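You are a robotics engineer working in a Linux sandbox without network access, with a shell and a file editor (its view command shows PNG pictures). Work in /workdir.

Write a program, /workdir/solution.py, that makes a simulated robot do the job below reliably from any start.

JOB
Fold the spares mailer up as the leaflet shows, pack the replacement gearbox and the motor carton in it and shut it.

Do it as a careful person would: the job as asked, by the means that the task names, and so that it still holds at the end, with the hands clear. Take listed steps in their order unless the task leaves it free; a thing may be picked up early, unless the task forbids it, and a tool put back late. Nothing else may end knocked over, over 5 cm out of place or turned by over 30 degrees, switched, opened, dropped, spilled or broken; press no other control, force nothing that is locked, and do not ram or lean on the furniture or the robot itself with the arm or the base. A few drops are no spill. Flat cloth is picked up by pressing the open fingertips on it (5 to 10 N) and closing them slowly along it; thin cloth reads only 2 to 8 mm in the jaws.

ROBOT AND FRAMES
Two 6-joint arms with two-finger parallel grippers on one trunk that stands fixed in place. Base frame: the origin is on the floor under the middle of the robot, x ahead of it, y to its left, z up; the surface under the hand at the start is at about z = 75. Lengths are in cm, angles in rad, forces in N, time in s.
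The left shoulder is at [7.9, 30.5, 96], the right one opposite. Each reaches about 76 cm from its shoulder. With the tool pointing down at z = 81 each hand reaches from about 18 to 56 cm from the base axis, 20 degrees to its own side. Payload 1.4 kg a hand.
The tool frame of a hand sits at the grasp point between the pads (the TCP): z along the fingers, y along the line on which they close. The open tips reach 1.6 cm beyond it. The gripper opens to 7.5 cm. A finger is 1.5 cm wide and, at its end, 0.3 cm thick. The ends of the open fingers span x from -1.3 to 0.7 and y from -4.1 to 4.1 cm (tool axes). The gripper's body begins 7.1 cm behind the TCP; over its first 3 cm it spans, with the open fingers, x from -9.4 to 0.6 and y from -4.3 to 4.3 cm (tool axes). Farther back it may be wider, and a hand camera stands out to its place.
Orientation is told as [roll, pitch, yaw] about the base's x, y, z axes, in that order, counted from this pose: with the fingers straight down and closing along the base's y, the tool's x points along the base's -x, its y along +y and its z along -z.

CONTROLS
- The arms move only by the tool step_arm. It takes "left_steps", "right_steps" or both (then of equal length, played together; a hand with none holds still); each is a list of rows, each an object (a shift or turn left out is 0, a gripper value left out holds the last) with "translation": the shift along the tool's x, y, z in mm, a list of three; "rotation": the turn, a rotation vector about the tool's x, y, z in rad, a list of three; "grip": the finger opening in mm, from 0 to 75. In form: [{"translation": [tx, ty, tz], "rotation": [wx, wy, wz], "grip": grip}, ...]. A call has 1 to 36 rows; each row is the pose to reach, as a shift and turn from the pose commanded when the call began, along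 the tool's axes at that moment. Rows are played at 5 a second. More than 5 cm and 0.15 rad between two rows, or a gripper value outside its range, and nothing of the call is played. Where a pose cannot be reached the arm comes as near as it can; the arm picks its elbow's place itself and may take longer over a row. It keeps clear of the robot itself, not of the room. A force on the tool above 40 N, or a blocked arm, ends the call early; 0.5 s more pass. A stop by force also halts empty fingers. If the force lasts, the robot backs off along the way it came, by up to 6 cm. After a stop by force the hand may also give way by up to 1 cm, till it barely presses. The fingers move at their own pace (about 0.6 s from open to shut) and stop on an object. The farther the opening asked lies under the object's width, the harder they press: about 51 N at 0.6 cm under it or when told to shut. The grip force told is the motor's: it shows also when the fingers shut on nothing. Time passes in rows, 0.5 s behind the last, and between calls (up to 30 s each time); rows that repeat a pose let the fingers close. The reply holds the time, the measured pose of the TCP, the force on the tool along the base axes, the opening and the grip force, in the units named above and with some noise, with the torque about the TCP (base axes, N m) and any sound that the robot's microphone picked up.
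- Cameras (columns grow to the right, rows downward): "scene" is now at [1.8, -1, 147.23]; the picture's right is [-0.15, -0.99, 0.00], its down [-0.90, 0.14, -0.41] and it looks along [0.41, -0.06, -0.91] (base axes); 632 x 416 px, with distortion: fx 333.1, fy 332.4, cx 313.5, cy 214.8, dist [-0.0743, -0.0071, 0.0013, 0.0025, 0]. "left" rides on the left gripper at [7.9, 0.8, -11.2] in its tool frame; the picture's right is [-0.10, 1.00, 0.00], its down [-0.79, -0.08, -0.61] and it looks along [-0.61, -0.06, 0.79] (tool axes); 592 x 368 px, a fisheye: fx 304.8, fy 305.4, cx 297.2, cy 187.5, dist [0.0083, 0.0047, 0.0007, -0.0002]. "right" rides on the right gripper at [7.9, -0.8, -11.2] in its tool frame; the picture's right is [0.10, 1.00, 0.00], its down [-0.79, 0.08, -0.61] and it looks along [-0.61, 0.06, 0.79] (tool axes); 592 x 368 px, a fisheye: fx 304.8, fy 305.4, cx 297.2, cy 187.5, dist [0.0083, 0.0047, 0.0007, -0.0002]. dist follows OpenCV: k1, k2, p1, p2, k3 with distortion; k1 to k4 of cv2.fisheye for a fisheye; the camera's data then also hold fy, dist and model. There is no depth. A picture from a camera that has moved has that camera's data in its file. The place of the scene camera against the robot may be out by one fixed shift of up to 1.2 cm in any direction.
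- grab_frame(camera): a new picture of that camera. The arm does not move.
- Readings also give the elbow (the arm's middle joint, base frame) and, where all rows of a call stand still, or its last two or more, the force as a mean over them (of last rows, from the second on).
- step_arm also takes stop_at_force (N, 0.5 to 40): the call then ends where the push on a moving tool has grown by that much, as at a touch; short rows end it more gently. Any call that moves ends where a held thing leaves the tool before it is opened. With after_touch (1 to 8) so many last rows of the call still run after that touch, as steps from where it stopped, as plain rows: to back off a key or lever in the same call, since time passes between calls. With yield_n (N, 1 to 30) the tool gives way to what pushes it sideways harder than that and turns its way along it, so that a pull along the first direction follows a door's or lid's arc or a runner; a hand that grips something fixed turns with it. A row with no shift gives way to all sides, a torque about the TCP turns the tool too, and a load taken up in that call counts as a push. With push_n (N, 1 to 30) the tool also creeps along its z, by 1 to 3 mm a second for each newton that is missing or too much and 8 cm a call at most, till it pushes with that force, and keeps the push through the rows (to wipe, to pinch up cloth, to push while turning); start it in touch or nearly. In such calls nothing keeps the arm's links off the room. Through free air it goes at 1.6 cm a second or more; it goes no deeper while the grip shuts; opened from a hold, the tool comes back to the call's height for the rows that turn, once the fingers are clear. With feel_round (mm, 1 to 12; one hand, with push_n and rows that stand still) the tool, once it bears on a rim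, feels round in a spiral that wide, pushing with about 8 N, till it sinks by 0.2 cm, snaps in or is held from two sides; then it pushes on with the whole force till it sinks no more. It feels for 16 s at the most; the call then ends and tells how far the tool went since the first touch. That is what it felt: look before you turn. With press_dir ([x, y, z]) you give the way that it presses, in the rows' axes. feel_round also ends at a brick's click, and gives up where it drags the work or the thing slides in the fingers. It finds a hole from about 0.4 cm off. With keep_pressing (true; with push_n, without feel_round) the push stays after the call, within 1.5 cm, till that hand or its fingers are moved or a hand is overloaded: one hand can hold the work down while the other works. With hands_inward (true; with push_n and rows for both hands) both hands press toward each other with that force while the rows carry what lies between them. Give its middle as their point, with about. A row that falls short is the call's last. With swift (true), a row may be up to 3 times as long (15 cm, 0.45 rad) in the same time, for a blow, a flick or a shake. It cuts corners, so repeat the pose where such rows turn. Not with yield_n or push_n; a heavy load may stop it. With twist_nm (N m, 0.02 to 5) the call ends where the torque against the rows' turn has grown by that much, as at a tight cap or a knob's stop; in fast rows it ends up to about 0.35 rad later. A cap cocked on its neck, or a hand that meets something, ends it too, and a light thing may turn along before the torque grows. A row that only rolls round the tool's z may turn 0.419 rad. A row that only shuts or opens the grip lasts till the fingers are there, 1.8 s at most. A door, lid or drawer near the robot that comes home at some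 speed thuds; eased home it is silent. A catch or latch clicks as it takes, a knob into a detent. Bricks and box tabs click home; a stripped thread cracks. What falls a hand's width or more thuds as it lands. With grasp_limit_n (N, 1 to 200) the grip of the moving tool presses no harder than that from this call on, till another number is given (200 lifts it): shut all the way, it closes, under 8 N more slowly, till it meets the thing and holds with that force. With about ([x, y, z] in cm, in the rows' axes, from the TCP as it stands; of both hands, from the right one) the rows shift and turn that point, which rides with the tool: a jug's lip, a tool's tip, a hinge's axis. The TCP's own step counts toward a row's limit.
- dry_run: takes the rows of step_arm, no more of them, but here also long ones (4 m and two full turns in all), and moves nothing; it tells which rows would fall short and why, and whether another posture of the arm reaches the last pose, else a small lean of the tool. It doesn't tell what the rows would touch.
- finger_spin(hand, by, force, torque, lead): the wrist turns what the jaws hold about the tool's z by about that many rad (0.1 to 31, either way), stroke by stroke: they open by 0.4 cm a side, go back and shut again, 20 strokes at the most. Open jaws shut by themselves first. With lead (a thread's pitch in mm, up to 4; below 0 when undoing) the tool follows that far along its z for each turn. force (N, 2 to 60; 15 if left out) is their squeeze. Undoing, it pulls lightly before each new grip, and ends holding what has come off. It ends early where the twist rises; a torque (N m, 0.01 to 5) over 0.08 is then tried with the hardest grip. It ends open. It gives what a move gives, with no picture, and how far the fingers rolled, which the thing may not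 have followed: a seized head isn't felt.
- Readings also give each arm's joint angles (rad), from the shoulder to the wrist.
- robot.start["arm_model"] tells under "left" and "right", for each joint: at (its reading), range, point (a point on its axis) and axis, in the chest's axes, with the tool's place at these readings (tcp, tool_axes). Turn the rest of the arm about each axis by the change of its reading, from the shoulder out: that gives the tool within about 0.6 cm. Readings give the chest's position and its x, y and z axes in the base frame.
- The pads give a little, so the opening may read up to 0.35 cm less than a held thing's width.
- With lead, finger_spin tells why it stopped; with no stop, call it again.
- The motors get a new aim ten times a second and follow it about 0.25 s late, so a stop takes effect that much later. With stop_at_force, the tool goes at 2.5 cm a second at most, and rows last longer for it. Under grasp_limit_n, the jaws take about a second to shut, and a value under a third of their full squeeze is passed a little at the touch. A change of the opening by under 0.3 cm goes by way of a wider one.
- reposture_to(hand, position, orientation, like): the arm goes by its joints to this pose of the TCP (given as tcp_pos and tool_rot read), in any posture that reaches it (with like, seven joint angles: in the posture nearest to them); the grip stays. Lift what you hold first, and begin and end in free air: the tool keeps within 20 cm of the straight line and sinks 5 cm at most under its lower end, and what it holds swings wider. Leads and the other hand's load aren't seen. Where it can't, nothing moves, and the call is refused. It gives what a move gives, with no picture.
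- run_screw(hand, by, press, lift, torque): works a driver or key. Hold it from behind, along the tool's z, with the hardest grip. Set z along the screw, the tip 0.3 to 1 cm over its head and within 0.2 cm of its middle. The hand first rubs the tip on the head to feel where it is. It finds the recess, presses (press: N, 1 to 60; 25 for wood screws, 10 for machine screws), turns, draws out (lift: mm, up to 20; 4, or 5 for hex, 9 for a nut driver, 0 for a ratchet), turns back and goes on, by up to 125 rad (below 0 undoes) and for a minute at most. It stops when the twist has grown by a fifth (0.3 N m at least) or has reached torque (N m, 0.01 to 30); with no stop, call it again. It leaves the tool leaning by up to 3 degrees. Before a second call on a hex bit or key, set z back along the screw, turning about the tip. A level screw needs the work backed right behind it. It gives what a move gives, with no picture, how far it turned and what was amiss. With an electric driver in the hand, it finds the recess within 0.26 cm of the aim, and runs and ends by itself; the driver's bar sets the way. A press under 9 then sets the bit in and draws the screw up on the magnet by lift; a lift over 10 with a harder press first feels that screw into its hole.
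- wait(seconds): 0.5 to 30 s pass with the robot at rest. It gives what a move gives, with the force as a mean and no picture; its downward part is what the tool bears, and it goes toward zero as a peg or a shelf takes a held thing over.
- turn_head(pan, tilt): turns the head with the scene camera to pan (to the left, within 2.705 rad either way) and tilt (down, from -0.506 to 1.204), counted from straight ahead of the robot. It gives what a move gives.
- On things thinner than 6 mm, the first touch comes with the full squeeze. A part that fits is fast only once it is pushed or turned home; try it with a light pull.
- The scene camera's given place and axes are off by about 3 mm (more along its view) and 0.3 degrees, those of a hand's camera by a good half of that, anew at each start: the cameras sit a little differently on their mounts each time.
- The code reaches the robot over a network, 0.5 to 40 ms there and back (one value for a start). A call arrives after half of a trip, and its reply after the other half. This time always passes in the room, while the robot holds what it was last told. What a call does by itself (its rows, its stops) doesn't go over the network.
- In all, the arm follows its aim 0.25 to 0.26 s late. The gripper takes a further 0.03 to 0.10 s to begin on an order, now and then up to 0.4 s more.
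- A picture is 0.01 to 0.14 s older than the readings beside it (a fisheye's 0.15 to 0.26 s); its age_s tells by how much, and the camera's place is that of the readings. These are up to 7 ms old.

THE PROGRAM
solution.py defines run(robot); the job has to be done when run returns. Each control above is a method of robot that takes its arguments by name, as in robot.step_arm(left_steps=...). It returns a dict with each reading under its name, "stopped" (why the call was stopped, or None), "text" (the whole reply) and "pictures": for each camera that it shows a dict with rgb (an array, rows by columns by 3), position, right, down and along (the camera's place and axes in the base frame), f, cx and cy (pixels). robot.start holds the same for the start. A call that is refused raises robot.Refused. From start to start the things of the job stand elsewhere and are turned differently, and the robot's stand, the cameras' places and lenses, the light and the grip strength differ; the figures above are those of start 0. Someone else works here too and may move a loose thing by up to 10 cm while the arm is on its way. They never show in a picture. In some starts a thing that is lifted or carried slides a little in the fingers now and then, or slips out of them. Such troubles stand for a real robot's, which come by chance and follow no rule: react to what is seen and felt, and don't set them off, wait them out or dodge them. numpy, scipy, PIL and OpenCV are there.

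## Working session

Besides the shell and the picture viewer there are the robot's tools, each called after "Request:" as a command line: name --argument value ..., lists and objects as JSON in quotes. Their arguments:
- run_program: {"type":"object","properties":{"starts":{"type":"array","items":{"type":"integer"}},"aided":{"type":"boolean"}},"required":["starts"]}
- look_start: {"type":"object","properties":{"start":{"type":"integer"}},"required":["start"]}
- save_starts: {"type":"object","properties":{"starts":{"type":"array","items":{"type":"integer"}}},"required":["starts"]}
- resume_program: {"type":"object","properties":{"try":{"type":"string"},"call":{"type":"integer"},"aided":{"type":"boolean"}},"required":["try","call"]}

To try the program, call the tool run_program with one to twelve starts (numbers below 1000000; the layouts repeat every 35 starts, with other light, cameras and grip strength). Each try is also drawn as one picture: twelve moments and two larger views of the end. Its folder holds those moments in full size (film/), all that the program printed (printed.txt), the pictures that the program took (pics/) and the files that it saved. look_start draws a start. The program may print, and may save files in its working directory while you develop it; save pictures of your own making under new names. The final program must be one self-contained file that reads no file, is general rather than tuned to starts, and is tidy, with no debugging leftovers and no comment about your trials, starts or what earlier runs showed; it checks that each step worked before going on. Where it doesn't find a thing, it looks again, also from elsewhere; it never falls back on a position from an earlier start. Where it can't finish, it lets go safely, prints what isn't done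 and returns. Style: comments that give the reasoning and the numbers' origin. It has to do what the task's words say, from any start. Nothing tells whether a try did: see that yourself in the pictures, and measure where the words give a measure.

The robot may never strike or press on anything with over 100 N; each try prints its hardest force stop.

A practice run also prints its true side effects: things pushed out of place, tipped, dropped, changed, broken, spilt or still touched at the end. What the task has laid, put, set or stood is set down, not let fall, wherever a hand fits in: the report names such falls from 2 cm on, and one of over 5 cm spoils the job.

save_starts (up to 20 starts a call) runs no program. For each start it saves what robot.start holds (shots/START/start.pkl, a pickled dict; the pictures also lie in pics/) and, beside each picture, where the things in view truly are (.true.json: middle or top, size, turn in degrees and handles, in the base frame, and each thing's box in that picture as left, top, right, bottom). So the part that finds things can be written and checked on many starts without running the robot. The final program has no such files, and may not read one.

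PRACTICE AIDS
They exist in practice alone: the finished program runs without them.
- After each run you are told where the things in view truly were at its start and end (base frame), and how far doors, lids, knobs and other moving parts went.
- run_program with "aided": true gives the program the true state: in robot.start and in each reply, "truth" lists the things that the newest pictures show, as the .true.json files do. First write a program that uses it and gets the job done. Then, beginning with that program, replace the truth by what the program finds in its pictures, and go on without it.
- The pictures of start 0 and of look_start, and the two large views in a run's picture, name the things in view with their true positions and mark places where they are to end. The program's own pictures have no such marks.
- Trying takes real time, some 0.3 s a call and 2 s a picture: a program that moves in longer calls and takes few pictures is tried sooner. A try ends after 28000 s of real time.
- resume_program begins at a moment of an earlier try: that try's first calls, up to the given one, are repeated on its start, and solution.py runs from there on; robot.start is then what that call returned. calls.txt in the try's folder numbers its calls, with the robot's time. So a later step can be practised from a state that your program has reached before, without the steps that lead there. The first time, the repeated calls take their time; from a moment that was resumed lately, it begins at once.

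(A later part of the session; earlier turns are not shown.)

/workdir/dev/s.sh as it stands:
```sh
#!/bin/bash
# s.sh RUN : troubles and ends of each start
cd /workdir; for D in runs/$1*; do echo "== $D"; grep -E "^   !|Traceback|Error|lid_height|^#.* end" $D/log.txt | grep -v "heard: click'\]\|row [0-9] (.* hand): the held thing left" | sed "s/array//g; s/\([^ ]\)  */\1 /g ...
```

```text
truly, at the start (base frame, cm): spares mailer middle [46.6, -19.8, 75.1], turned 24.0 degrees; replacement gearbox middle [41.3, 16.0, 76.0], turned -11.0 degrees; spares mailer inside top [46.5, -19.4, 75.3], turned 24.0 degrees; motor carton middle [48.6, -37.1, 76.0], turned -33.0 degrees; spares mailer tuck flap middle [37.5, 0.4, 75.1], turned to -0.0 degrees (shut 90.0, open 0.0); spares mailer left lid wing middle [31.5, -10.1, 75.1], turned to 0.0 degrees (shut 90.0, open 0.0); spares mailer lid middle [40.4, -6.0, 75.1], turned to -0.0 degrees (shut 90.0, open 0.0); spares mailer left back ear middle [34.0, -17.3, 75.1], turned to 0.0 degrees (shut 90.0, open 0.0); spares mailer back wall middle [43.5, -12.8, 75.1], turned to -0.0 degrees (shut 90.0, open 0.0); spares mailer right lid wing middle [49.4, -2.0, 75.1], turned to 0.0 degrees (shut 90.0, open 0.0); spares mailer left outer wall middle [35.9, -24.6, 75.1], turned to -0.0 degrees (shut 90.0, open 0.0); spares mailer left wall top middle [32.9, -26.0, 75.1], turned to -0.0 degrees (shut 90.0, open 0.0); spares mailer left inner wall middle [30.0, -27.3, 75.1], turned to -0.0 degrees (shut 90.0, open 0.0); spares mailer right back ear middle [53.1, -8.7, 75.1], turned to 0.0 degrees (shut 90.0, open 0.0); spares mailer left front ear middle [40.1, -30.9, 75.1], turned to -0.0 degrees (shut 90.0, open 0.0); spares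 mailer right outer wall middle [57.4, -14.9, 75.1], turned to -0.0 degrees (shut 90.0, open 0.0)
truly, at the end (base frame, cm): spares mailer middle [40.6, -1.9, 75.1], turned -174.0 degrees; replacement gearbox middle [41.2, -4.9, 76.3], turned -172.0 degrees; spares mailer right wall top middle [32.1, -2.8, 81.1], turned to 79.5 degrees (shut 90.0, open 0.0); spares mailer back wall middle [41.0, -6.5, 78.1], turned to 91.3 degrees (shut 90.0, open 0.0); spares mailer right lid wing middle [33.1, -2.8, 78.7], turned to 94.9 degrees (shut 90.0, open 0.0); spares mailer right outer wall middle [31.8, -2.8, 78.1], turned to 89.6 degrees (shut 90.0, open 0.0); spares mailer lid middle [40.6, -1.9, 80.8], turned to 91.7 degrees (shut 90.0, open 0.0); spares mailer front wall middle [40.1, 2.8, 78.1], turned to 89.2 degrees (shut 90.0, open 0.0); spares mailer tuck flap middle [40.1, 2.5, 78.0], turned to 87.9 degrees (shut 90.0, open 0.0)
truly, parts that move: spares mailer tuck flap turns from 90 (shut) to 0 (open) degrees: -0 at the start, -0.5 to 131.5 on the way, 87.9 at the end; spares mailer left lid wing turns from 90 (shut) to 0 (open) degrees: 0 at the start, 0 to 165.2 on the way, 96.4 at the end; spares mailer lid turns from 90 (shut) to 0 (open) degrees: -0 at the start, -10.9 to 91.7 on the way, 91.7 at the end; spares mailer left back ear turns from 90 (shut) to 0 (open) degrees: 0 at the start, -15 to 144.1 on the way, 89.4 at the end; spares mailer back wall turns from 90 (shut) to 0 (open) degrees: -0 at the start, -0.1 to 143.4 on the way, 91.3 at the end; spares mailer right lid wing turns from 90 (shut) to 0 (open) degrees: 0 at the start, 0 to 160 on the way, 94.9 at the end; spares mailer left outer wall turns from 90 (shut) to 0 (open) degrees: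 -0 at the start, -0 to 90.5 on the way, 89.6 at the end; spares mailer left wall top turns from 90 (shut) to 0 (open) degrees: -0 at the start, -0 to 93.1 on the way, 82.4 at the end
The mailer is folded, packed and shut.

start 230: the program ran to its end; ended at 619 s after 344 calls; force stops 0; side effects: none; picture: runs/075_start230/film.png
truly, at the start (base frame, cm): spares mailer middle [45.4, -6.0, 75.1], turned -132.0 degrees; replacement gearbox middle [48.3, 34.1, 76.0], turned 163.0 degrees; spares mailer inside top [45.7, -6.3, 75.3], turned -132.0 degrees; motor carton middle [47.4, -35.4, 76.0], turned -173.0 degrees; spares mailer right inner wall middle [33.0, -19.5, 75.1], turned to -0.0 degrees (shut 90.0, open 0.0); spares mailer right wall top middle [35.2, -17.2, 75.1], turned to -0.0 degrees (shut 90.0, open 0.0); spares mailer right front ear middle [32.8, -8.8, 75.1], turned to -0.0 degrees (shut 90.0, open 0.0); spares mailer right outer wall middle [37.4, -14.8, 75.1], turned to -0.0 degrees (shut 90.0, open 0.0); spares mailer right back ear middle [43.8, -18.8, 75.1], turned to 0.0 degrees (shut 90.0, open 0.0); spares mailer front wall middle [39.8, -0.9, 75.1], turned to 0.0 degrees (shut 90.0, open 0.0); spares mailer right lid wing middle [49.8, -23.4, 75.1], turned to 0.0 degrees (shut 90.0, open 0.0); spares mailer back wall middle [51.0, -11.2, 75.1], turned to -0.0 degrees (shut 90.0, open 0.0); spares mailer left front ear middle [47.0, 6.7, 75.1], turned to -0.0 degrees (shut 90.0, open 0.0); spares mailer lid middle [56.5, -16.2, 75.1], turned to -0.0 degrees (shut 90.0, open 0.0); spares mailer left outer wall middle [53.3, 2.7, 75.1], turned to -0.0 degrees (shut 90.0, open 0.0); spares mailer left back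 ear middle [58.0, -3.3, 75.1], turned to 0.0 degrees (shut 90.0, open 0.0)
truly, at the end (base frame, cm): spares mailer middle [40.5, 0.2, 75.1], turned -178.0 degrees; replacement gearbox middle [41.0, -2.6, 76.3], turned 5.0 degrees; spares mailer inside top [40.5, -0.2, 75.3], turned -178.0 degrees; spares mailer right back ear middle [32.1, -2.8, 78.0], turned to 89.4 degrees (shut 90.0, open 0.0); spares mailer back wall middle [40.6, -4.5, 78.1], turned to 89.3 degrees (shut 90.0, open 0.0); spares mailer front wall middle [40.3, 4.8, 78.1], turned to 91.3 degrees (shut 90.0, open 0.0); spares mailer right wall top middle [32.0, -0.1, 81.1], turned to 80.5 degrees (shut 90.0, open 0.0); spares mailer tuck flap middle [40.3, 4.5, 78.0], turned to 85.7 degrees (shut 90.0, open 0.0); spares mailer right lid wing middle [33.0, -0.5, 78.7], turned to 96.3 degrees (shut 90.0, open 0.0); spares mailer right outer wall middle [31.6, -0.1, 78.1], turned to 89.6 degrees (shut 90.0, open 0.0); spares mailer lid middle [40.5, 0.0, 80.8], turned to 93.6 degrees (shut 90.0, open 0.0)
truly, parts that move: spares mailer right inner wall turns from 90 (shut) to 0 (open) degrees: -0 at the start, -0 to 108.1 on the way, 98.7 at the end; spares mailer right wall top turns from 90 (shut) to 0 (open) degrees: -0 at the start, -0 to 90.1 on the way, 80.5 at the end; spares mailer right front ear turns from 90 (shut) to 0 (open) degrees: -0 at the start, -20 to 154.4 on the way, 89.4 at the end; spares mailer right outer wall turns from 90 (shut) to 0 (open) degrees: -0 at the start, -0 to 90.5 on the way, 89.6 at the end; spares mailer right back ear turns from 90 (shut) to 0 (open) degrees: 0 at the start, -13.7 to 152.8 on the way, 89.4 at the end; spares mailer front wall turns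 from 90 (shut) to 0 (open) degrees: 0 at the start, 0 to 145.3 on the way, 91.3 at the end; spares mailer right lid wing turns from 90 (shut) to 0 (open) degrees: 0 at the start, 0 to 163.4 on the way, 96.3 at the end; spares mailer back wall turns from 90 (shut) to 0 (open) degrees: -0 at the start, -0 to 142.7 on the way, 89.3 at the end
The mailer is folded, packed and shut.

start 231: the program ran to its end; ended at 638 s after 355 calls; force stops 0; side effects: none; picture: runs/075_start231/film.png
truly, at the start (base frame, cm): spares mailer middle [42.3, -1.6, 75.1], turned 152.0 degrees; replacement gearbox middle [42.1, 39.3, 76.0], turned 67.0 degrees; spares mailer inside top [42.1, -1.9, 75.3], turned 152.0 degrees; motor carton middle [44.7, -31.2, 76.0], turned 62.0 degrees; spares mailer right front ear middle [36.5, 9.9, 75.1], turned to -0.0 degrees (shut 90.0, open 0.0); spares mailer lid middle [35.4, -14.9, 75.1], turned to -0.0 degrees (shut 90.0, open 0.0); spares mailer right inner wall middle [26.1, 6.9, 75.1], turned to -0.0 degrees (shut 90.0, open 0.0); spares mailer right lid wing middle [26.7, -10.3, 75.1], turned to 0.0 degrees (shut 90.0, open 0.0); spares mailer right wall top middle [29.0, 5.4, 75.1], turned to -0.0 degrees (shut 90.0, open 0.0); spares mailer right outer wall middle [31.9, 3.9, 75.1], turned to -0.0 degrees (shut 90.0, open 0.0); spares mailer tuck flap middle [32.1, -21.2, 75.1], turned to -0.0 degrees (shut 90.0, open 0.0); spares mailer back wall middle [38.8, -8.3, 75.1], turned to -0.0 degrees (shut 90.0, open 0.0); spares mailer right back ear middle [29.6, -3.3, 75.1], turned to 0.0 degrees (shut 90.0, open 0.0); spares mailer left lid wing middle [44.1, -19.4, 75.1], turned to 0.0 degrees (shut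 90.0, open 0.0); spares mailer front wall middle [45.8, 5.1, 75.1], turned to 0.0 degrees (shut 90.0, open 0.0); spares mailer left back ear middle [48.2, -13.1, 75.1], turned to 0.0 degrees (shut 90.0, open 0.0)
truly, at the end (base frame, cm): spares mailer middle [41.0, 0.9, 75.1], turned -179.0 degrees; replacement gearbox middle [41.4, -2.2, 76.3], turned -176.0 degrees; spares mailer inside top [41.0, 0.5, 75.3], turned -179.0 degrees; motor carton middle [40.5, 1.8, 76.3], turned 3.0 degrees; spares mailer right back ear middle [32.6, -1.9, 77.9], turned to 89.4 degrees (shut 90.0, open 0.0); spares mailer back wall middle [41.1, -3.8, 78.1], turned to 90.0 degrees (shut 90.0, open 0.0); spares mailer right wall top middle [32.5, 0.8, 81.1], turned to 80.8 degrees (shut 90.0, open 0.0); spares mailer front wall middle [41.0, 5.5, 78.1], turned to 90.6 degrees (shut 90.0, open 0.0); spares mailer tuck flap middle [41.0, 5.2, 78.0], turned to 86.5 degrees (shut 90.0, open 0.0); spares mailer right lid wing middle [33.5, 0.5, 78.7], turned to 93.6 degrees (shut 90.0, open 0.0); spares mailer right inner wall middle [32.9, 0.8, 78.3], turned to 98.4 degrees (shut 90.0, open 0.0); spares mailer right outer wall middle [32.2, 0.8, 78.1], turned to 89.6 degrees (shut 90.0, open 0.0); spares mailer lid middle [41.0, 0.7, 80.8], turned to 93.0 degrees (shut 90.0, open 0.0)
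truly, parts that move: spares mailer right front ear turns from 90 (shut) to 0 (open) degrees: -0 at the start, -16.2 to 152.3 on the way, 89.4 at the end; spares mailer lid turns from 90 (shut) to 0 (open) degrees: -0 at the start, -14.5 to 96.7 on the way, 93 at the end; spares mailer right inner wall turns from 90 (shut) to 0 (open) degrees: -0 at the start, -0 to 109.8 on the way, 98.4 at the end; spares mailer right lid wing turns from 90 (shut) to 0 (open) degrees: 0 at the start, 0 to 161.4 on the way, 93.6 at the end; spares mailer right wall top turns from 90 (shut) to 0 (open) degrees: -0 at the start, -0 to 95.6 on the way, 80.8 at the end; spares mailer right outer wall turns from 90 (shut) to 0 (open) degrees: -0 at the start, -0 to 90.5 on the way, 89.6 at the end; spares mailer tuck flap turns from 90 (shut) to 0 (open) degrees: -0 at the start, -1.3 to 118.8 on the way, 86.5 at the end; spares mailer back wall turns from 90 (shut) to 0 (open) degrees: -0 at the start, -0 to 143 on the way, 90 at the end
The mailer is folded, packed and shut.

start 232: the program ran to its end; ended at 671 s after 370 calls; force stops 0; side effects: none; picture: runs/075_start232/film.png
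truly, at the start (base frame, cm): spares mailer middle [50.5, 13.9, 75.1], turned 140.0 degrees; replacement gearbox middle [41.8, 47.2, 76.0], turned -78.0 degrees; spares mailer inside top [50.3, 13.6, 75.3], turned 140.0 degrees; motor carton middle [44.6, -25.8, 76.0], turned 116.0 degrees; spares mailer right inner wall middle [36.5, 25.6, 75.1], turned to -0.0 degrees (shut 90.0, open 0.0); spares mailer right wall top middle [38.9, 23.5, 75.1], turned to -0.0 degrees (shut 90.0, open 0.0); spares mailer right outer wall middle [41.5, 21.4, 75.1], turned to -0.0 degrees (shut 90.0, open 0.0); spares mailer right back ear middle [37.7, 14.9, 75.1], turned to 0.0 degrees (shut 90.0, open 0.0); spares mailer right front ear middle [47.2, 26.3, 75.1], turned to -0.0 degrees (shut 90.0, open 0.0); spares mailer right lid wing middle [33.4, 8.6, 75.1], turned to 0.0 degrees (shut 90.0, open 0.0); spares mailer back wall middle [45.7, 8.0, 75.1], turned to -0.0 degrees (shut 90.0, open 0.0); spares mailer lid middle [40.9, 2.3, 75.1], turned to -0.0 degrees (shut 90.0, open 0.0); spares mailer front wall middle [55.4, 19.7, 75.1], turned to 0.0 degrees (shut 90.0, open 0.0); spares mailer tuck flap middle [36.4, -3.1, 75.1], turned to -0.0 degrees (shut 90.0, open 0.0); spares mailer left back ear middle [53.8, 1.4, 75.1], turned to 0.0 degrees (shut 90.0, open 0.0); spares mailer left lid wing middle [48.5, -3.9, 75.1], turned to 0.0 degrees (shut 90.0, open 0.0)
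truly, at the end (base frame, cm): replacement gearbox middle [41.0, -3.8, 76.3], turned 0.0 degrees; spares mailer inside top [40.9, -1.1, 75.3], turned -180.0 degrees; spares mailer right wall top middle [32.4, -0.7, 81.1], turned to 80.3 degrees (shut 90.0, open 0.0); spares mailer back wall middle [41.0, -5.3, 78.1], turned to 91.3 degrees (shut 90.0, open 0.0); spares mailer front wall middle [40.9, 4.0, 78.1], turned to 89.1 degrees (shut 90.0, open 0.0); spares mailer right lid wing middle [33.5, -0.9, 78.7], turned to 97.1 degrees (shut 90.0, open 0.0); spares mailer right outer wall middle [32.1, -0.7, 78.1], turned to 89.6 degrees (shut 90.0, open 0.0); spares mailer lid middle [40.9, -0.7, 80.8], turned to 91.6 degrees (shut 90.0, open 0.0)
truly, parts that move: spares mailer right inner wall turns from 90 (shut) to 0 (open) degrees: -0 at the start, -0 to 110.3 on the way, 98.9 at the end; spares mailer right wall top turns from 90 (shut) to 0 (open) degrees: -0 at the start, -0 to 91.6 on the way, 80.3 at the end; spares mailer right outer wall turns from 90 (shut) to 0 (open) degrees: -0 at the start, -0 to 90.5 on the way, 89.6 at the end; spares mailer right back ear turns from 90 (shut) to 0 (open) degrees: 0 at the start, -11.9 to 144.1 on the way, 89.4 at the end; spares mailer right front ear turns from 90 (shut) to 0 (open) degrees: -0 at the start, -20.6 to 143 on the way, 89.4 at the end; spares mailer right lid wing turns from 90 (shut) to 0 (open) degrees: 0 at the start, 0 to 164.6 on the way, 97.1 at the end; spares mailer back wall turns from 90 (shut) to 0 (open) degrees: -0 at the start, -0 to 141.9 on the way, 91.3 at the end; spares mailer lid turns from 90 (shut) to 0 (open) degrees: -0 at the start, -12.4 to 91.7 on the way, 91.6 at the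 end
The mailer is folded, packed and shut.

start 233: the program ran to its end; ended at 651 s after 375 calls; force stops 0; side effects: none; picture: runs/075_start233/film.png
truly, at the start (base frame, cm): spares mailer middle [25.4, -14.8, 75.1], turned -113.0 degrees; replacement gearbox middle [22.0, 15.8, 76.0], turned 65.0 degrees; spares mailer inside top [25.8, -15.0, 75.3], turned -113.0 degrees; motor carton middle [30.3, -37.8, 76.0], turned -33.0 degrees; spares mailer left outer wall middle [30.1, -4.0, 75.1], turned to -0.0 degrees (shut 90.0, open 0.0); spares mailer left front ear middle [22.7, -2.2, 75.1], turned to -0.0 degrees (shut 90.0, open 0.0); spares mailer left wall top middle [31.4, -1.0, 75.1], turned to -0.0 degrees (shut 90.0, open 0.0); spares mailer left inner wall middle [32.6, 2.0, 75.1], turned to -0.0 degrees (shut 90.0, open 0.0); spares mailer front wall middle [18.5, -11.8, 75.1], turned to 0.0 degrees (shut 90.0, open 0.0); spares mailer left back ear middle [36.4, -8.1, 75.1], turned to 0.0 degrees (shut 90.0, open 0.0); spares mailer back wall middle [32.4, -17.8, 75.1], turned to -0.0 degrees (shut 90.0, open 0.0); spares mailer right lid wing middle [35.4, -29.8, 75.1], turned to 0.0 degrees (shut 90.0, open 0.0); spares mailer right back ear middle [28.1, -27.4, 75.1], turned to 0.0 degrees (shut 90.0, open 0.0); spares mailer right inner wall middle [18.2, -31.6, 75.1], turned to -0.0 degrees (shut 90.0, open 0.0); spares mailer left lid wing middle [43.1, -11.7, 75.1], turned to 0.0 degrees (shut 90.0, open 0.0); spares mailer right wall top middle [19.5, -28.7, 75.1], turned to -0.0 degrees (shut 90.0, open 0.0)
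truly, at the end (base frame, cm): spares mailer middle [40.3, -1.6, 75.1], turned -177.0 degrees; replacement gearbox middle [40.5, -4.8, 76.3], turned -176.0 degrees; spares mailer inside top [40.4, -2.0, 75.3], turned -177.0 degrees; spares mailer right back ear middle [32.0, -4.7, 77.9], turned to 89.4 degrees (shut 90.0, open 0.0); spares mailer right wall top middle [31.8, -2.1, 81.1], turned to 81.7 degrees (shut 90.0, open 0.0); spares mailer back wall middle [40.6, -6.2, 78.1], turned to 91.3 degrees (shut 90.0, open 0.0); spares mailer right lid wing middle [32.8, -2.2, 78.7], turned to 94.0 degrees (shut 90.0, open 0.0); spares mailer right outer wall middle [31.5, -2.1, 78.1], turned to 89.6 degrees (shut 90.0, open 0.0); spares mailer right inner wall middle [32.2, -2.1, 78.3], turned to 97.5 degrees (shut 90.0, open 0.0); spares mailer lid middle [40.3, -1.6, 80.8], turned to 91.7 degrees (shut 90.0, open 0.0); spares mailer front wall middle [40.1, 3.1, 78.1], turned to 89.2 degrees (shut 90.0, open 0.0); spares mailer tuck flap middle [40.1, 2.8, 78.0], turned to 87.9 degrees (shut 90.0, open 0.0)
truly, parts that move: spares mailer left outer wall turns from 90 (shut) to 0 (open) degrees: -0 at the start, -0 to 90.4 on the way, 89.6 at the end; spares mailer left front ear turns from 90 (shut) to 0 (open) degrees: -0 at the start, -27.7 to 139 on the way, 89.4 at the end; spares mailer left wall top turns from 90 (shut) to 0 (open) degrees: -0 at the start, -0 to 94.7 on the way, 81.9 at the end; spares mailer left inner wall turns from 90 (shut) to 0 (open) degrees: -0 at the start, -0 to 110.5 on the way, 97.3 at the end; spares mailer front wall turns from 90 (shut) to 0 (open) degrees: 0 at the start, 0 to 148 on the way, 89.2 at the end; spares mailer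 left back ear turns from 90 (shut) to 0 (open) degrees: 0 at the start, -19.6 to 137.5 on the way, 89.4 at the end; spares mailer back wall turns from 90 (shut) to 0 (open) degrees: -0 at the start, -0.1 to 144.8 on the way, 91.3 at the end; spares mailer right lid wing turns from 90 (shut) to 0 (open) degrees: 0 at the start, 0 to 161 on the way, 94 at the end
The mailer is folded, packed and shut.

start 234: the program ran to its end; ended at 648 s after 357 calls; force stops 0; side effects: none; picture: runs/075_start234/film.png
truly, at the start (base frame, cm): spares mailer middle [37.6, -1.3, 75.1], turned -107.0 degrees; replacement gearbox middle [55.8, 15.9, 76.0], turned 77.0 degrees; spares mailer inside top [38.0, -1.4, 75.3], turned -107.0 degrees; motor carton middle [53.0, -25.1, 76.0], turned 6.0 degrees; spares mailer right inner wall middle [32.2, -18.7, 75.1], turned to -0.0 degrees (shut 90.0, open 0.0); spares mailer right wall top middle [33.2, -15.7, 75.1], turned to -0.0 degrees (shut 90.0, open 0.0); spares mailer left inner wall middle [43.0, 16.2, 75.1], turned to -0.0 degrees (shut 90.0, open 0.0); clipboard middle [45.5, 71.0, 75.9], turned -84.0 degrees; spares mailer left front ear middle [33.6, 11.0, 75.1], turned to -0.0 degrees (shut 90.0, open 0.0); spares mailer right outer wall middle [34.1, -12.6, 75.1], turned to -0.0 degrees (shut 90.0, open 0.0); spares mailer left wall top middle [42.1, 13.1, 75.1], turned to -0.0 degrees (shut 90.0, open 0.0); spares mailer right back ear middle [41.6, -13.5, 75.1], turned to 0.0 degrees (shut 90.0, open 0.0); spares mailer right front ear middle [27.4, -9.1, 75.1], turned to -0.0 degrees (shut 90.0, open 0.0); packing box middle [-7.0, 63.0, 79.0], turned 3.0 degrees; spares mailer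 left outer wall middle [41.1, 10.0, 75.1], turned to -0.0 degrees (shut 90.0, open 0.0); spares mailer right lid wing middle [49.1, -15.1, 75.1], turned to 0.0 degrees (shut 90.0, open 0.0)
truly, at the end (base frame, cm): spares mailer middle [40.8, -0.9, 75.1], turned 178.0 degrees; replacement gearbox middle [41.4, -4.1, 76.3], turned -4.0 degrees; spares mailer inside top [40.8, -1.3, 75.3], turned 178.0 degrees; spares mailer back wall middle [40.6, -5.6, 78.1], turned to 89.5 degrees (shut 90.0, open 0.0); spares mailer right back ear middle [32.2, -3.2, 78.0], turned to 89.4 degrees (shut 90.0, open 0.0); spares mailer right wall top middle [32.3, -0.6, 81.1], turned to 80.3 degrees (shut 90.0, open 0.0); spares mailer right lid wing middle [33.2, -1.0, 78.7], turned to 94.2 degrees (shut 90.0, open 0.0); spares mailer lid middle [40.8, -1.2, 80.8], turned to 93.4 degrees (shut 90.0, open 0.0); spares mailer right inner wall middle [32.7, -0.6, 78.3], turned to 98.9 degrees (shut 90.0, open 0.0); spares mailer right outer wall middle [32.0, -0.6, 78.1], turned to 89.6 degrees (shut 90.0, open 0.0); spares mailer front wall middle [41.0, 3.6, 78.1], turned to 91.1 degrees (shut 90.0, open 0.0)
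truly, parts that move: spares mailer right inner wall turns from 90 (shut) to 0 (open) degrees: -0 at the start, -0 to 110.2 on the way, 98.9 at the end; spares mailer right wall top turns from 90 (shut) to 0 (open) degrees: -0 at the start, -0 to 94.9 on the way, 80.3 at the end; spares mailer left inner wall turns from 90 (shut) to 0 (open) degrees: -0 at the start, -0 to 107.1 on the way, 99.6 at the end; spares mailer left front ear turns from 90 (shut) to 0 (open) degrees: -0 at the start, -23 to 152.7 on the way, 89.4 at the end; spares mailer right outer wall turns from 90 (shut) to 0 (open) degrees: -0 at the start, -0 to 90.4 on the way, 89.6 at the end; spares mailer left wall top turns from 90 (shut) to 0 (open) degrees: -0 at the start, -0 to 94.2 on the way, 79.4 at the end; spares mailer right back ear turns from 90 (shut) to 0 (open) degrees: 0 at the start, -16.9 to 147.6 on the way, 89.4 at the end; spares mailer right front ear turns from 90 (shut) to 0 (open) degrees: -0 at the start, -23 to 150.8 on the way, 89.4 at the end
The mailer is folded, packed and shut.
```

```bash
cd /workdir && mkdir -p keep/src075 && cp src/*.py keep/src075/ && dev/s.sh 075 200 | grep -v "lid_height\|^#" ; grep -E "look call|find |offset|@" runs/075_start216/log.txt | cut -c1-130 | awk 'NR<=60'
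```

```text
== runs/075_start216
== runs/075_start224
== runs/075_start225
== runs/075_start226
   ! 338.9 call 217 ['stopped (left hand): the held thing left the tool; the commanded pose is now the measured one']
== runs/075_start227
== runs/075_start228
   ! 120.1 call 88 ["left hand out of reach, approached as far as the arm can: row 14 (row 14: the arm would meet the robot's body; short by 0.6 cm and 0.035 rad)"]
   ! 138.5 call 104 ["left hand out of reach, approached as far as the arm can: row 16 (row 16: the arm would meet the robot's body; short by 2.2 cm and 0.122 rad)"]
== runs/075_start229
== runs/075_start230
== runs/075_start231
== runs/075_start232
   ! 312.6 call 191 ['stopped (left hand): the held thing left the tool; the commanded pose is now the measured one']
   ! FAILED carry+5 the part isn't in the fingers
== runs/075_start233
   ! 354.5 call 227 ['stopped (left hand): the held thing left the tool; the commanded pose is now the measured one']
   ! 403.1 call 261 ['stopped (right hand): the held thing left the tool; the commanded pose is now the measured one']
== runs/075_start234
   @ replacement gearbox [59.5, 19.9, 76.0] -18.0 0 
   @ motor carton [41.7, -31.9, 76.0] -96.0 0 
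15 look call 14 pic 8 cost 9 at [47.7 -4.5] 295 err [0.1 0.5] 0.4 
15 look call 15 pic 9 cost 9 at [47.7 -4.5] 295 err [0.1 0.5] 0.4 
15 look call 16 pic 10 cost 9 at [47.7 -4.5] 295 err [0.1 0.5] 0.4 
   find gearbox head pic 11 None ([59.5, 19.9, 76.0], -18.0)
   find gearbox head pic 12 None ([59.5, 19.9, 76.0], -18.0)
   find gearbox head pic 13 None ([59.5, 19.9, 76.0], -18.0)
   find gearbox hand pic 14 [ 59.  21. 165.] ([59.5, 19.9, 76.0], -18.0)
   find motor carton head pic 15 None ([41.7, -31.9, 76.0], -96.0)
   find motor carton head pic 16 None ([41.7, -31.9, 76.0], -96.0)
   find motor carton head pic 17 None ([41.7, -31.9, 76.0], -96.0)
   find motor carton hand pic 18 None ([41.7, -31.9, 76.0], -96.0)
   find motor carton hand pic 19 [ 41.8 -31.2 267. ] ([41.7, -31.9, 76.0], -96.0)
   find gearbox hand pic 20 [ 60.   20.5 162. ] ([59.5, 19.9, 76.0], -18.0)
   @ replacement gearbox [52.1, 42.5, 76.0] 0.0 0 
53 look call 48 pic 21 cost 9 at [47.7 -4.5] 295 err [0.1 0.5] 0.4 
   find gearbox head pic 22 [52.8 43.8  0. ] ([52.1, 42.5, 76.0], 0.0)
   find motor carton head pic 23 None ([41.7, -31.9, 76.0], -96.0)
   find motor carton head pic 24 None ([41.7, -31.9, 76.0], -96.0)
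   find motor carton head pic 25 None ([41.7, -31.9, 76.0], -96.0)
   find motor carton hand pic 26 None ([41.7, -31.9, 76.0], -96.0)
   find motor carton hand pic 27 [ 41.5 -31.2 267. ] ([41.7, -31.9, 76.0], -96.0)
   find motor carton hand pic 28 [ 42.  -31.2 264. ] ([41.7, -31.9, 76.0], -96.0)
   @ motor carton [41.5, -37.8, 76.0] 0.0 0 
84 look call 72 pic 29 cost 9 at [47.7 -4.5] 295 err [0.1 0.5] 0.4 
   find gearbox head pic 30 [52.8 43.8  0. ] ([52.1, 42.5, 76.0], 0.0)
   find motor carton head pic 31 [ 41.2 -37.5 354. ] ([41.5, -37.8, 76.0], 0.0)
98 look call 79 pic 32 cost 12 at [44.1  1.1] 341 err [0.  0.6] -0.4 
110 look call 84 pic 33 cost 11 at [43.1  0.6] 355 err [-0.   0.6] -0.4 
128 look call 104 pic 46 cost 10 at [43.1  0.6] 355 err [-0.   0.6] -0.4 
128 look call 105 pic 47 cost 10 at [43.1  0.6] 355 err [-0.   0.6] -0.4 
164 look call 129 pic 48 cost 19 at [43.   0.7] 355 err [-0.1  0.6] -0.2 F:140(143) LID:10 lfe:0(-19) rfe:0(-19)
183 look call 145 pic 49 cost 48 at [43.3  0.8] 355 err [0.2 0.7] 0.1 B:134(128) LID:-0(4) lfe:0(-22) rfe:0(-22)
187 look call 147 pic 50 cost 30 at [43.2  0.8] 355 err [0.1 0.7] 0.1 F:105 B:140(129) LID:-0(12) lfe:0(-10) rfe:0(-10)
220 look call 158 pic 51 cost 7 at [43.3  0.8] 354 err [0.  0.6] 0.4 F:81(87) B:82 lfe:0(-10) rfe:0(-10) rbe:0(-15)
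226 look call 162 pic 52 cost 9 at [43.3  1. ] 355 err [0.1 0.7] -0.6 lfe:0(-10) rfe:0(-10) rbe:0(-15)
231 look call 164 pic 53 cost 22 at [41.6  0.8] 271 err [-0.1  0.6] 0.2 lfe:0(-10) rfe:0(-10) rbe:0(-15)
232 look call 166 pic 54 cost 24 at [41.6  0.8] 271 err [-0.1  0.6] 0.0 lfe:0(-10) rfe:0(-10) rbe:0(-15)
245 look call 173 pic 55 cost 28 at [41.2  0.9] 268 err [-0.2  0.7] -0.5 F:79(88) lfe:0(-10) rfe:0(-10)
287 look call 192 pic 56 cost 26 at [41.3  0.8] 269 err [-0.1  0.7] -0.4 F:79(88) B:72 LID:-3 lfe:87(92) lbe:83 rfe:0(-10)
300 look call 199 pic 57 cost 23 at [41.2  0.7] 270 err [-0.1  0.5] 0.5 rfe:0(-10)
343 look call 219 pic 58 cost 21 at [41.3  0.9] 271 err [-0.   0.6] -0.5 rfe:87(93) rbe:80
382 look call 246 pic 59 cost 30 at [40.9  1. ] 270 err [-0.5  0.7] -1.4 B:77(83) LID:6(2) T:3(-1) rbe:80(89) ro:86(90) rt:80 ri:1
396 look call 253 pic 60 cost 22 at [40.6  1. ] 266 err [-0.3  0.8] -1.6 rbe:80(89)
431 look call 280 pic 61 cost 33 at [40.6  0.7] 267 err [-0.3  0.6] -1.0 F:79(88) lo:88 lt:80 li:100 rbe:80(89)
460 look call 289 pic 62 cost 16 at [40.6  0.7] 267 err [-0.3  0.6] -0.1 F:79(88) B:74(80) lw:94(158) rbe:80(90)
472 look call 296 pic 63 cost 16 at [40.   0.8] 268 err [-0.5  0.6] -0.9 F:79(88) rbe:80(90)
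499 look call 305 pic 64 cost 14 at [40.   0.8] 268 err [-0.5  0.6] -0.5 F:79(88) B:72(80) rbe:80(90) rw:93(158)
510 look call 311 pic 65 cost 3 at [40.2  0.8] 269 err [-0.4  0.6] -0.5 F:79(88) rbe:80(90)
   offset gearbox pic 65 None 
   offset gearbox pic 65 None 
   find gearbox head pic 66 [52.8 43.8  0. ] ([52.1, 42.5, 76.0], 0.0)
   find gearbox hand pic 67 [53.  43.2  0. ] ([52.1, 42.5, 76.0], 0.0)
   @ replacement gearbox [37.0, 1.0, 83.5] -91.0 8 box(0.7,3.6,8.5)
   offset gearbox pic 68 0.8,3.5 box(0.7,3.6,8.5)
   @ replacement gearbox [42.6, 0.4, 76.3] -91.0 0 box(0.2,-2.1,1.3)
534 look call 325 pic 69 cost 4 at [40.1  0.8] 269 err [-0.4  0.6] -0.1 F:79(88) rbe:81(90)
   offset gearbox pic 69 0.4,-2.6 box(0.2,-2.1,1.3)
534 look call 326 pic 70 cost 3 at [40.1  0.8] 269 err [-0.4  0.6] -0.0 F:79(88) B:72(80) rbe:81(90)
```

View /workdir/runs/075_start216/film.png

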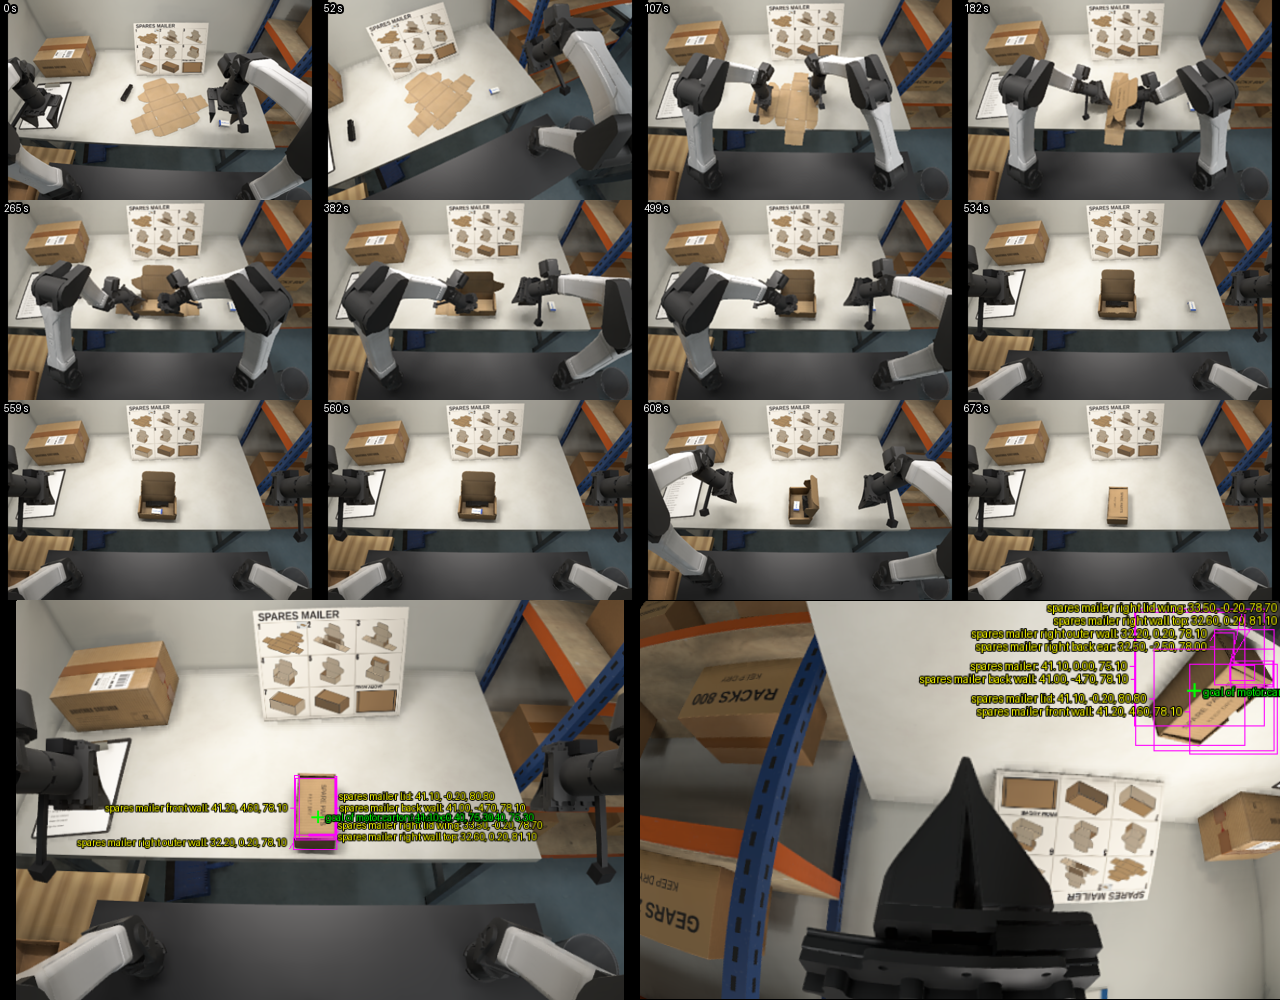

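```bash
cd /workdir && cat src/p1.py
```

```text
"""Fold a roll-end mailer, pack the gearbox and the motor carton in it and shut it.

The blank is slid square to the robot, and its long walls are raised by one hand from each side.
The box is then turned to face the robot. The hands take turns to hold its front wall and to work
on their own end: they fold the ears in, roll the side walls over them and fold the lid's wings.
The parts are set down inside, the box is turned sideways again, and the lid is tucked in.

Two things shape every step. The card springs back to about 0.6 of the angle it was bent to, less
8 degrees, so each crease is bent far past square and held there for a while. And the arms are soft
and misread their own pose, so they are calibrated on the blank, and push by leading their joints.

Lengths are in cm and in the base frame, forces in N; creases and leans are in degrees.
"""
import re
from functools import partial

import cv2
import numpy as np
from scipy.spatial.transform import Rotation

TABLE = 75.0                        # height of the table top, from the task
UP = np.array([0.0, 0.0, 1.0])
HANDS = ("left", "right")
SIGN = {"left": 1, "right": -1}     # the side of the base's y axis that an arm is on
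OTHER = {"left": "right", "right": "left"}


class Failed(Exception):
    """A step went wrong; the text says what was seen or felt."""


def unit(v):
    v = np.asarray(v, float)
    return v / np.linalg.norm(v, axis=-1, keepdims=True)


def turn(vector):
    """The matrix of a rotation vector."""
    return cv2.Rodrigues(np.asarray(vector, float))[0]


def turn_of(matrix):
    """The rotation vector of a matrix."""
    return Rotation.from_matrix(matrix).as_rotvec()


def about_z(angle):
    return turn([0, 0, angle])


def wrap(angle, period=2 * np.pi):
    return (angle + period / 2) % period - period / 2


def cosd(degrees):
    return np.cos(np.radians(degrees))


def sind(degrees):
    return np.sin(np.radians(degrees))


# ------------------------------------------------------------------------------------ arms

# Link lengths and joint ranges are those of robot.start["arm_model"].
SHOULDER = np.array([6.0, 30.0, 96.0])
SHOULDER_OFFSET, UPPER_ARM, FOREARM, ELBOW_OFFSET, WRIST_LINK = 2.0, 26.4, 24.5, 6.0, 7.4
WRIST_IN_TOOL = np.array([-4.4, 0.0, -16.63])
JOINT_LOW = np.array([-2.58, -1.536, 0.035, -1.536, 0.035, -2.059])
JOINT_HIGH = np.array([3.019, 2.059, 3.054, 1.536, 3.106, 2.059])
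STIFFNESS = np.array([80, 80, 80, 10, 10, 10]) * 100.0   # N cm/rad: joint torque over joint lag
TOOL_DOWN = np.diag([-1.0, 1.0, -1.0])
PLATE = (18.3, 88.2)                # the hand's bulk must be ahead of this x or above this z (by dry_run)
WRIST_MOTOR = 7.0                   # how far it stands out from the wrist, as the head camera shows
TIP = np.array([0.0, 0.0, 1.3])     # where the shut fingertips touch, in the tool frame


def forward(hand, q):
    """The fingertips' place and the tool's axes, and each joint's place and axis."""
    s = SIGN[hand]
    shoulder = SHOULDER * [1, s, 1]
    plane = about_z(-s * q[0])
    pivot = shoulder + plane[:, 0] * SHOULDER_OFFSET
    elbow = pivot + plane @ turn([0, q[1], 0]) @ [0, 0, UPPER_ARM]
    fore = plane @ turn([0, q[1] + q[2] - np.pi / 2, 0])
    knuckle = elbow + fore @ [FOREARM, 0, ELBOW_OFFSET]
    link = fore @ turn([0, q[3] - np.pi / 2, 0])
    wrist = knuckle - link[:, 2] * WRIST_LINK
    flange = link @ turn([s * (q[4] - np.pi / 2), 0, 0])
    axes = flange @ about_z(s * q[5]) @ TOOL_DOWN
    places = np.array([shoulder, pivot, elbow, knuckle, wrist, wrist])
    spins = np.array([-s * UP, plane[:, 1], plane[:, 1], plane[:, 1], s * link[:, 0], s * flange[:, 2]])
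    return wrist + axes @ (TIP - WRIST_IN_TOOL), axes, places, spins


def inverse(hand, tip, axes):
    """The joint angles for a pose, and the room (rad) left to the nearest limit."""
    s = SIGN[hand]
    wrist = tip + axes @ (WRIST_IN_TOOL - TIP) - SHOULDER * [1, s, 1]
    bearing = np.arctan2(wrist[1], wrist[0])
    local = about_z(-bearing) @ axes @ TOOL_DOWN
    pitch = np.arctan2(local[0, 2], local[2, 2])
    roll = -np.arcsin(np.clip(local[1, 2], -1, 1))
    spin = np.arctan2(local[1, 0], local[1, 1])
    out = np.hypot(wrist[0], wrist[1]) - SHOULDER_OFFSET + WRIST_LINK * np.sin(pitch)
    up = wrist[2] + WRIST_LINK * np.cos(pitch)
    fore, span = np.hypot(FOREARM, ELBOW_OFFSET), np.hypot(out, up)
    bend = np.arccos(np.clip((span ** 2 - UPPER_ARM ** 2 - fore ** 2) / (2 * UPPER_ARM * fore), -1, 1))
    lift = np.arctan2(out, up) - np.arctan2(fore * np.sin(bend), UPPER_ARM + fore * np.cos(bend))
    elbow = bend + np.arctan2(ELBOW_OFFSET, FOREARM)
    q = np.array([-s * bearing, lift, elbow, pitch + np.pi - lift - elbow, np.pi / 2 + s * roll, s * spin])
    return q, min((q - JOINT_LOW).min(), (JOINT_HIGH - q).min(), (UPPER_ARM + fore - span) / 10)


class Pose:
    """The point between the fingertips, the tool's axes, the opening and the force (N) to exert."""

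    def __init__(self, tip, axes, grip=0.0, force=(0, 0, 0)):
        self.tip, self.axes, self.grip, self.force = np.asarray(tip, float), axes, grip, np.asarray(force, float)

    def shifted(self, by):
        return Pose(self.tip + by, self.axes, self.grip, self.force)

    def raised(self, by):
        return self.shifted(by * UP)

    def backed(self, by):
        """Drawn back along the fingers."""
        return self.shifted(-by * self.axes[:, 2])

    def gripping(self, grip):
        return Pose(self.tip, self.axes, grip, self.force)

    def pushing(self, force):
        return Pose(self.tip, self.axes, self.grip, force * np.ones(3))

    def carried(self, start, end):
        """Riding with the mailer from one place (x, y, yaw) to another."""
        swing = about_z(end[2] - start[2])
        return Pose(swing @ (self.tip - [*start[:2], 0]) + [*end[:2], 0], swing @ self.axes, self.grip)

    def bulk(self):
        """The middles of the hand's bulky parts: camera, wrist, the body's corners and the fingers' roots."""
        pairs = [(-7.8, 3, -8.5), (-1, 3, -8.5), (-6, self.grip / 2 + 1, -5.5), (-1, self.grip / 2 + 0.7, -4.5)]
        points = [(8.5, 0, -12), WRIST_IN_TOOL] + [(x, s * y, z) for x, y, z in pairs for s in (1, -1)]
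        return self.tip + (points - TIP) @ self.axes.T

    def toward(self, other, share):
        swing = turn(share * turn_of(other.axes @ self.axes.T))
        return Pose(self.tip + share * (other.tip - self.tip), swing @ self.axes, other.grip,
                    self.force + share * (other.force - self.force))


class Arms:
    """Moves the hands to true poses; `error(hand, q)` tells how the truth differs from the readings."""

    def __init__(self, robot, error):
        self.robot, self.error, self.reply = robot, error, robot.start
        self.clicks = 0                 # how many have been heard
        self.rack = (np.inf, -np.inf)   # the near corner of the rack to the right of the table, once it is seen
        self.sent = {hand: self.reading(hand) for hand in HANDS}
        self.aim = {hand: self.pose(hand) for hand in HANDS}

    def call(self, control, **arguments):
        self.reply = getattr(self.robot, control)(**arguments)
        self.clicks += "click" in self.reply["text"]

    def joints(self, hand):
        return np.delete(np.array(self.reply[hand + "_joint angles"], float), 2)  # the third is a dummy

    def width(self, hand):
        return self.reply[hand + "_width"]

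    def reading(self, hand):
        axes = Rotation.from_euler("xyz", self.reply[hand + "_tool_rot"]).as_matrix() @ TOOL_DOWN
        return Pose(self.reply[hand + "_tcp_pos"] + axes @ TIP, axes, self.width(hand))

    def pose(self, hand):
        """Where the hand truly is."""
        read, off = self.reading(hand), self.error(hand, self.joints(hand))
        return Pose(read.tip + off[:3], turn(off[3:]) @ read.axes, read.grip)

    def order(self, hand, pose):
        """The pose to command so that the hand truly comes to `pose`."""
        asked = pose
        for _ in range(2):
            off = self.error(hand, inverse(hand, asked.tip, asked.axes)[0])
            asked = Pose(pose.tip - off[:3], turn(-off[3:]) @ pose.axes, pose.grip)
        if pose.force.any():
            # The joints are springs: lead each by the torque that the force asks of it.
            q = inverse(hand, asked.tip, asked.axes)[0]
            tip, _, places, spins = forward(hand, q)
            lead = np.cross(spins, tip - places) @ pose.force / STIFFNESS
            asked = Pose(*forward(hand, q + lead)[:2], pose.grip)
        for _ in range(20):             # tip the hand forward until its camera is off the robot's plate
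            if np.any(asked.bulk()[0, ::2] > PLATE):
                break
            asked.axes = turn([0, 0.02, 0]) @ asked.axes
        return asked

    def exerted(self, hand):
        """The force at the fingertips, from how far the joints lag; friction blurs each lag alike."""
        q, sent = self.joints(hand), self.sent[hand]
        tip, _, places, spins = forward(hand, q)
        lag = inverse(hand, sent.tip, sent.axes)[0] - q
        return np.linalg.lstsq(np.cross(spins, tip - places) / STIFFNESS[:, None], lag, rcond=None)[0]

    def room(self, hand, pose):
        """How far a pose is from the joints' ends (rad), and from the robot's own plate and the rack (dm)."""
        asked = self.order(hand, pose)
        q, joints = inverse(hand, asked.tip, asked.axes)
        x, _, z = asked.bulk().T
        plate = min(np.maximum(x - PLATE[0], z - PLATE[1]).min(), asked.tip[0] - PLATE[0] + 1.5)
        _, _, places, spins = forward(hand, q)
        x, y, _ = np.vstack([pose.bulk(), places[4] + WRIST_MOTOR * SIGN[hand] * spins[4]]).T
        rack = np.maximum(self.rack[0] - x, y - self.rack[1]).min() - 4         # the radius of those parts
        return min(joints, plate / 10, rack / 10)

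    def sweep(self, hand, pose):
        """A way through free air on which each joint turns steadily, so that none meets its end."""
        ends = self.aim[hand], pose
        first, last = (inverse(hand, asked.tip, asked.axes)[0] for asked in (self.order(hand, end) for end in ends))
        path = []
        for share in (0.2, 0.4, 0.6, 0.8):
            q = first + share * (last - first)
            (tip, axes, _, _), off = forward(hand, q), self.error(hand, q)
            height = ends[0].toward(pose, share).tip[2]
            path.append(Pose([*(tip + off[:3])[:2], height], turn(off[3:]) @ axes, pose.grip))
        return path + [pose]

    def move(self, paths, speed=20.0, settle=0, tries=3):
        """Take each hand named in `paths` through its poses at `speed` cm/s, in step with the other."""
        paths = {hand: [path] if isinstance(path, Pose) else list(path) for hand, path in paths.items()}
        rows = {hand: [self.aim[hand]] for hand in paths}
        for leg in range(max(map(len, paths.values()))):
            ends = {hand: (rows[hand][-1], path[min(leg, len(path) - 1)]) for hand, path in paths.items()}
            # Five rows are played a second, and a row may turn by 0.15 rad at most.
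            asked = [(self.order(hand, a), self.order(hand, b)) for hand, (a, b) in ends.items()]
            count = int(np.ceil(max(max(np.linalg.norm(b.tip - a.tip) / (speed / 5),
                                        np.linalg.norm(turn_of(b.axes @ a.axes.T)) / 0.12, 1)
                                    for a, b in asked)))
            for a, b in ends.values():
                if b.tip[2] < TABLE + 0.8:      # land at 2.5 cm/s, or the touch is a blow
                    count = max(count, int(np.ceil((a.tip[2] - b.tip[2]) / 0.51)))
            for hand, (a, b) in ends.items():
                rows[hand] += [a.toward(b, (k + 1) / count) for k in range(count)]
        rows = {hand: poses[1:] + poses[-1:] * settle for hand, poses in rows.items()}
        for first in range(0, len(next(iter(rows.values()))), 36):
            self._play({hand: poses[first:first + 36] for hand, poses in rows.items()}, tries)

    def wait(self, seconds):
        self.call("wait", seconds=seconds)

    def steps(self, hand, orders):
        """The rows of step_arm for poses to command."""
        origin = self.sent[hand]
        return [{"translation": (10 * (origin.axes.T @ (p.tip - p.axes @ TIP - origin.tip) + TIP)).tolist(),
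                 "rotation": turn_of(origin.axes.T @ p.axes).tolist(),
                 "grip": float(np.clip(10 * p.grip, 0, 75))} for p in orders]

    def reaches(self, hand, poses):
        steps = self.steps(hand, [self.order(hand, pose) for pose in poses])
        return "fall short" not in self.robot.dry_run(**{hand + "_steps": steps})["text"]

    def _play(self, rows, tries):
        orders = {hand: [self.sent[hand]] for hand in rows}
        for hand, poses in rows.items():
            for pose in poses:
                last, asked = orders[hand][-1], self.order(hand, pose)
                for _ in range(3):      # at a joint's end, give up some of the lean rather than the place
                    q = inverse(hand, asked.tip, asked.axes)[0]
                    asked.axes = forward(hand, np.clip(q, JOINT_LOW + 0.02, JOINT_HIGH - 0.02))[1]
                angle = np.linalg.norm(turn_of(asked.axes @ last.axes.T))
                asked.axes = last.toward(asked, 0.148 / max(angle, 0.148)).axes
                orders[hand].append(asked)
        self.call("step_arm", **{hand + "_steps": self.steps(hand, orders[hand][1:]) for hand in rows})
        for hand in rows:
            self.sent[hand], self.aim[hand] = orders[hand][-1], rows[hand][-1]
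        stopped, text = self.reply["stopped"], self.reply["text"]
        if not stopped and "out of reach" not in text:
            return
        # A stop slackens both arms. Most come from the joints' friction on top of a push, or from jaws
        # that close further as card gives way, so the rest of the way is tried again, slowly.
        done = re.search(r"row (\d+)", text)
        rest = {hand: rows[hand][int(done[1]) - bool(stopped):] if done else [] for hand in rows}
        rest = {hand: rest.get(hand, []) + [self.aim[hand]] for hand in HANDS}
        short = max(map(float, re.findall(r"short by ([\d.]+) cm", text)), default=0)
        self.anchor()
        if "click" in text:             # a tab has gone home, and the push has done its work
            rest.update({hand: [self.aim[hand]] for hand in rows})
        if tries > 1 and "leant on" not in text:
            self.move(rest, 6, 1, tries - 1)
        elif stopped or short > 1.5 or any(np.linalg.norm(self.aim[h].tip - rest[h][-1].tip) > 2 for h in rows):
            raise Failed(stopped or "a pose is out of reach")

    def anchor(self):
        """Make the commanded poses known again, by commanding those that are read."""
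        for hand in HANDS:
            self.sent[hand], self.aim[hand] = self.reading(hand), self.pose(hand).gripping(self.aim[hand].grip)
            try:
                self.call("reposture_to", hand=hand, position=self.reply[hand + "_tcp_pos"],
                          orientation=self.reply[hand + "_tool_rot"])
            except self.robot.Refused:
                pass                    # the reading is within a few millimetres of the command anyway
```

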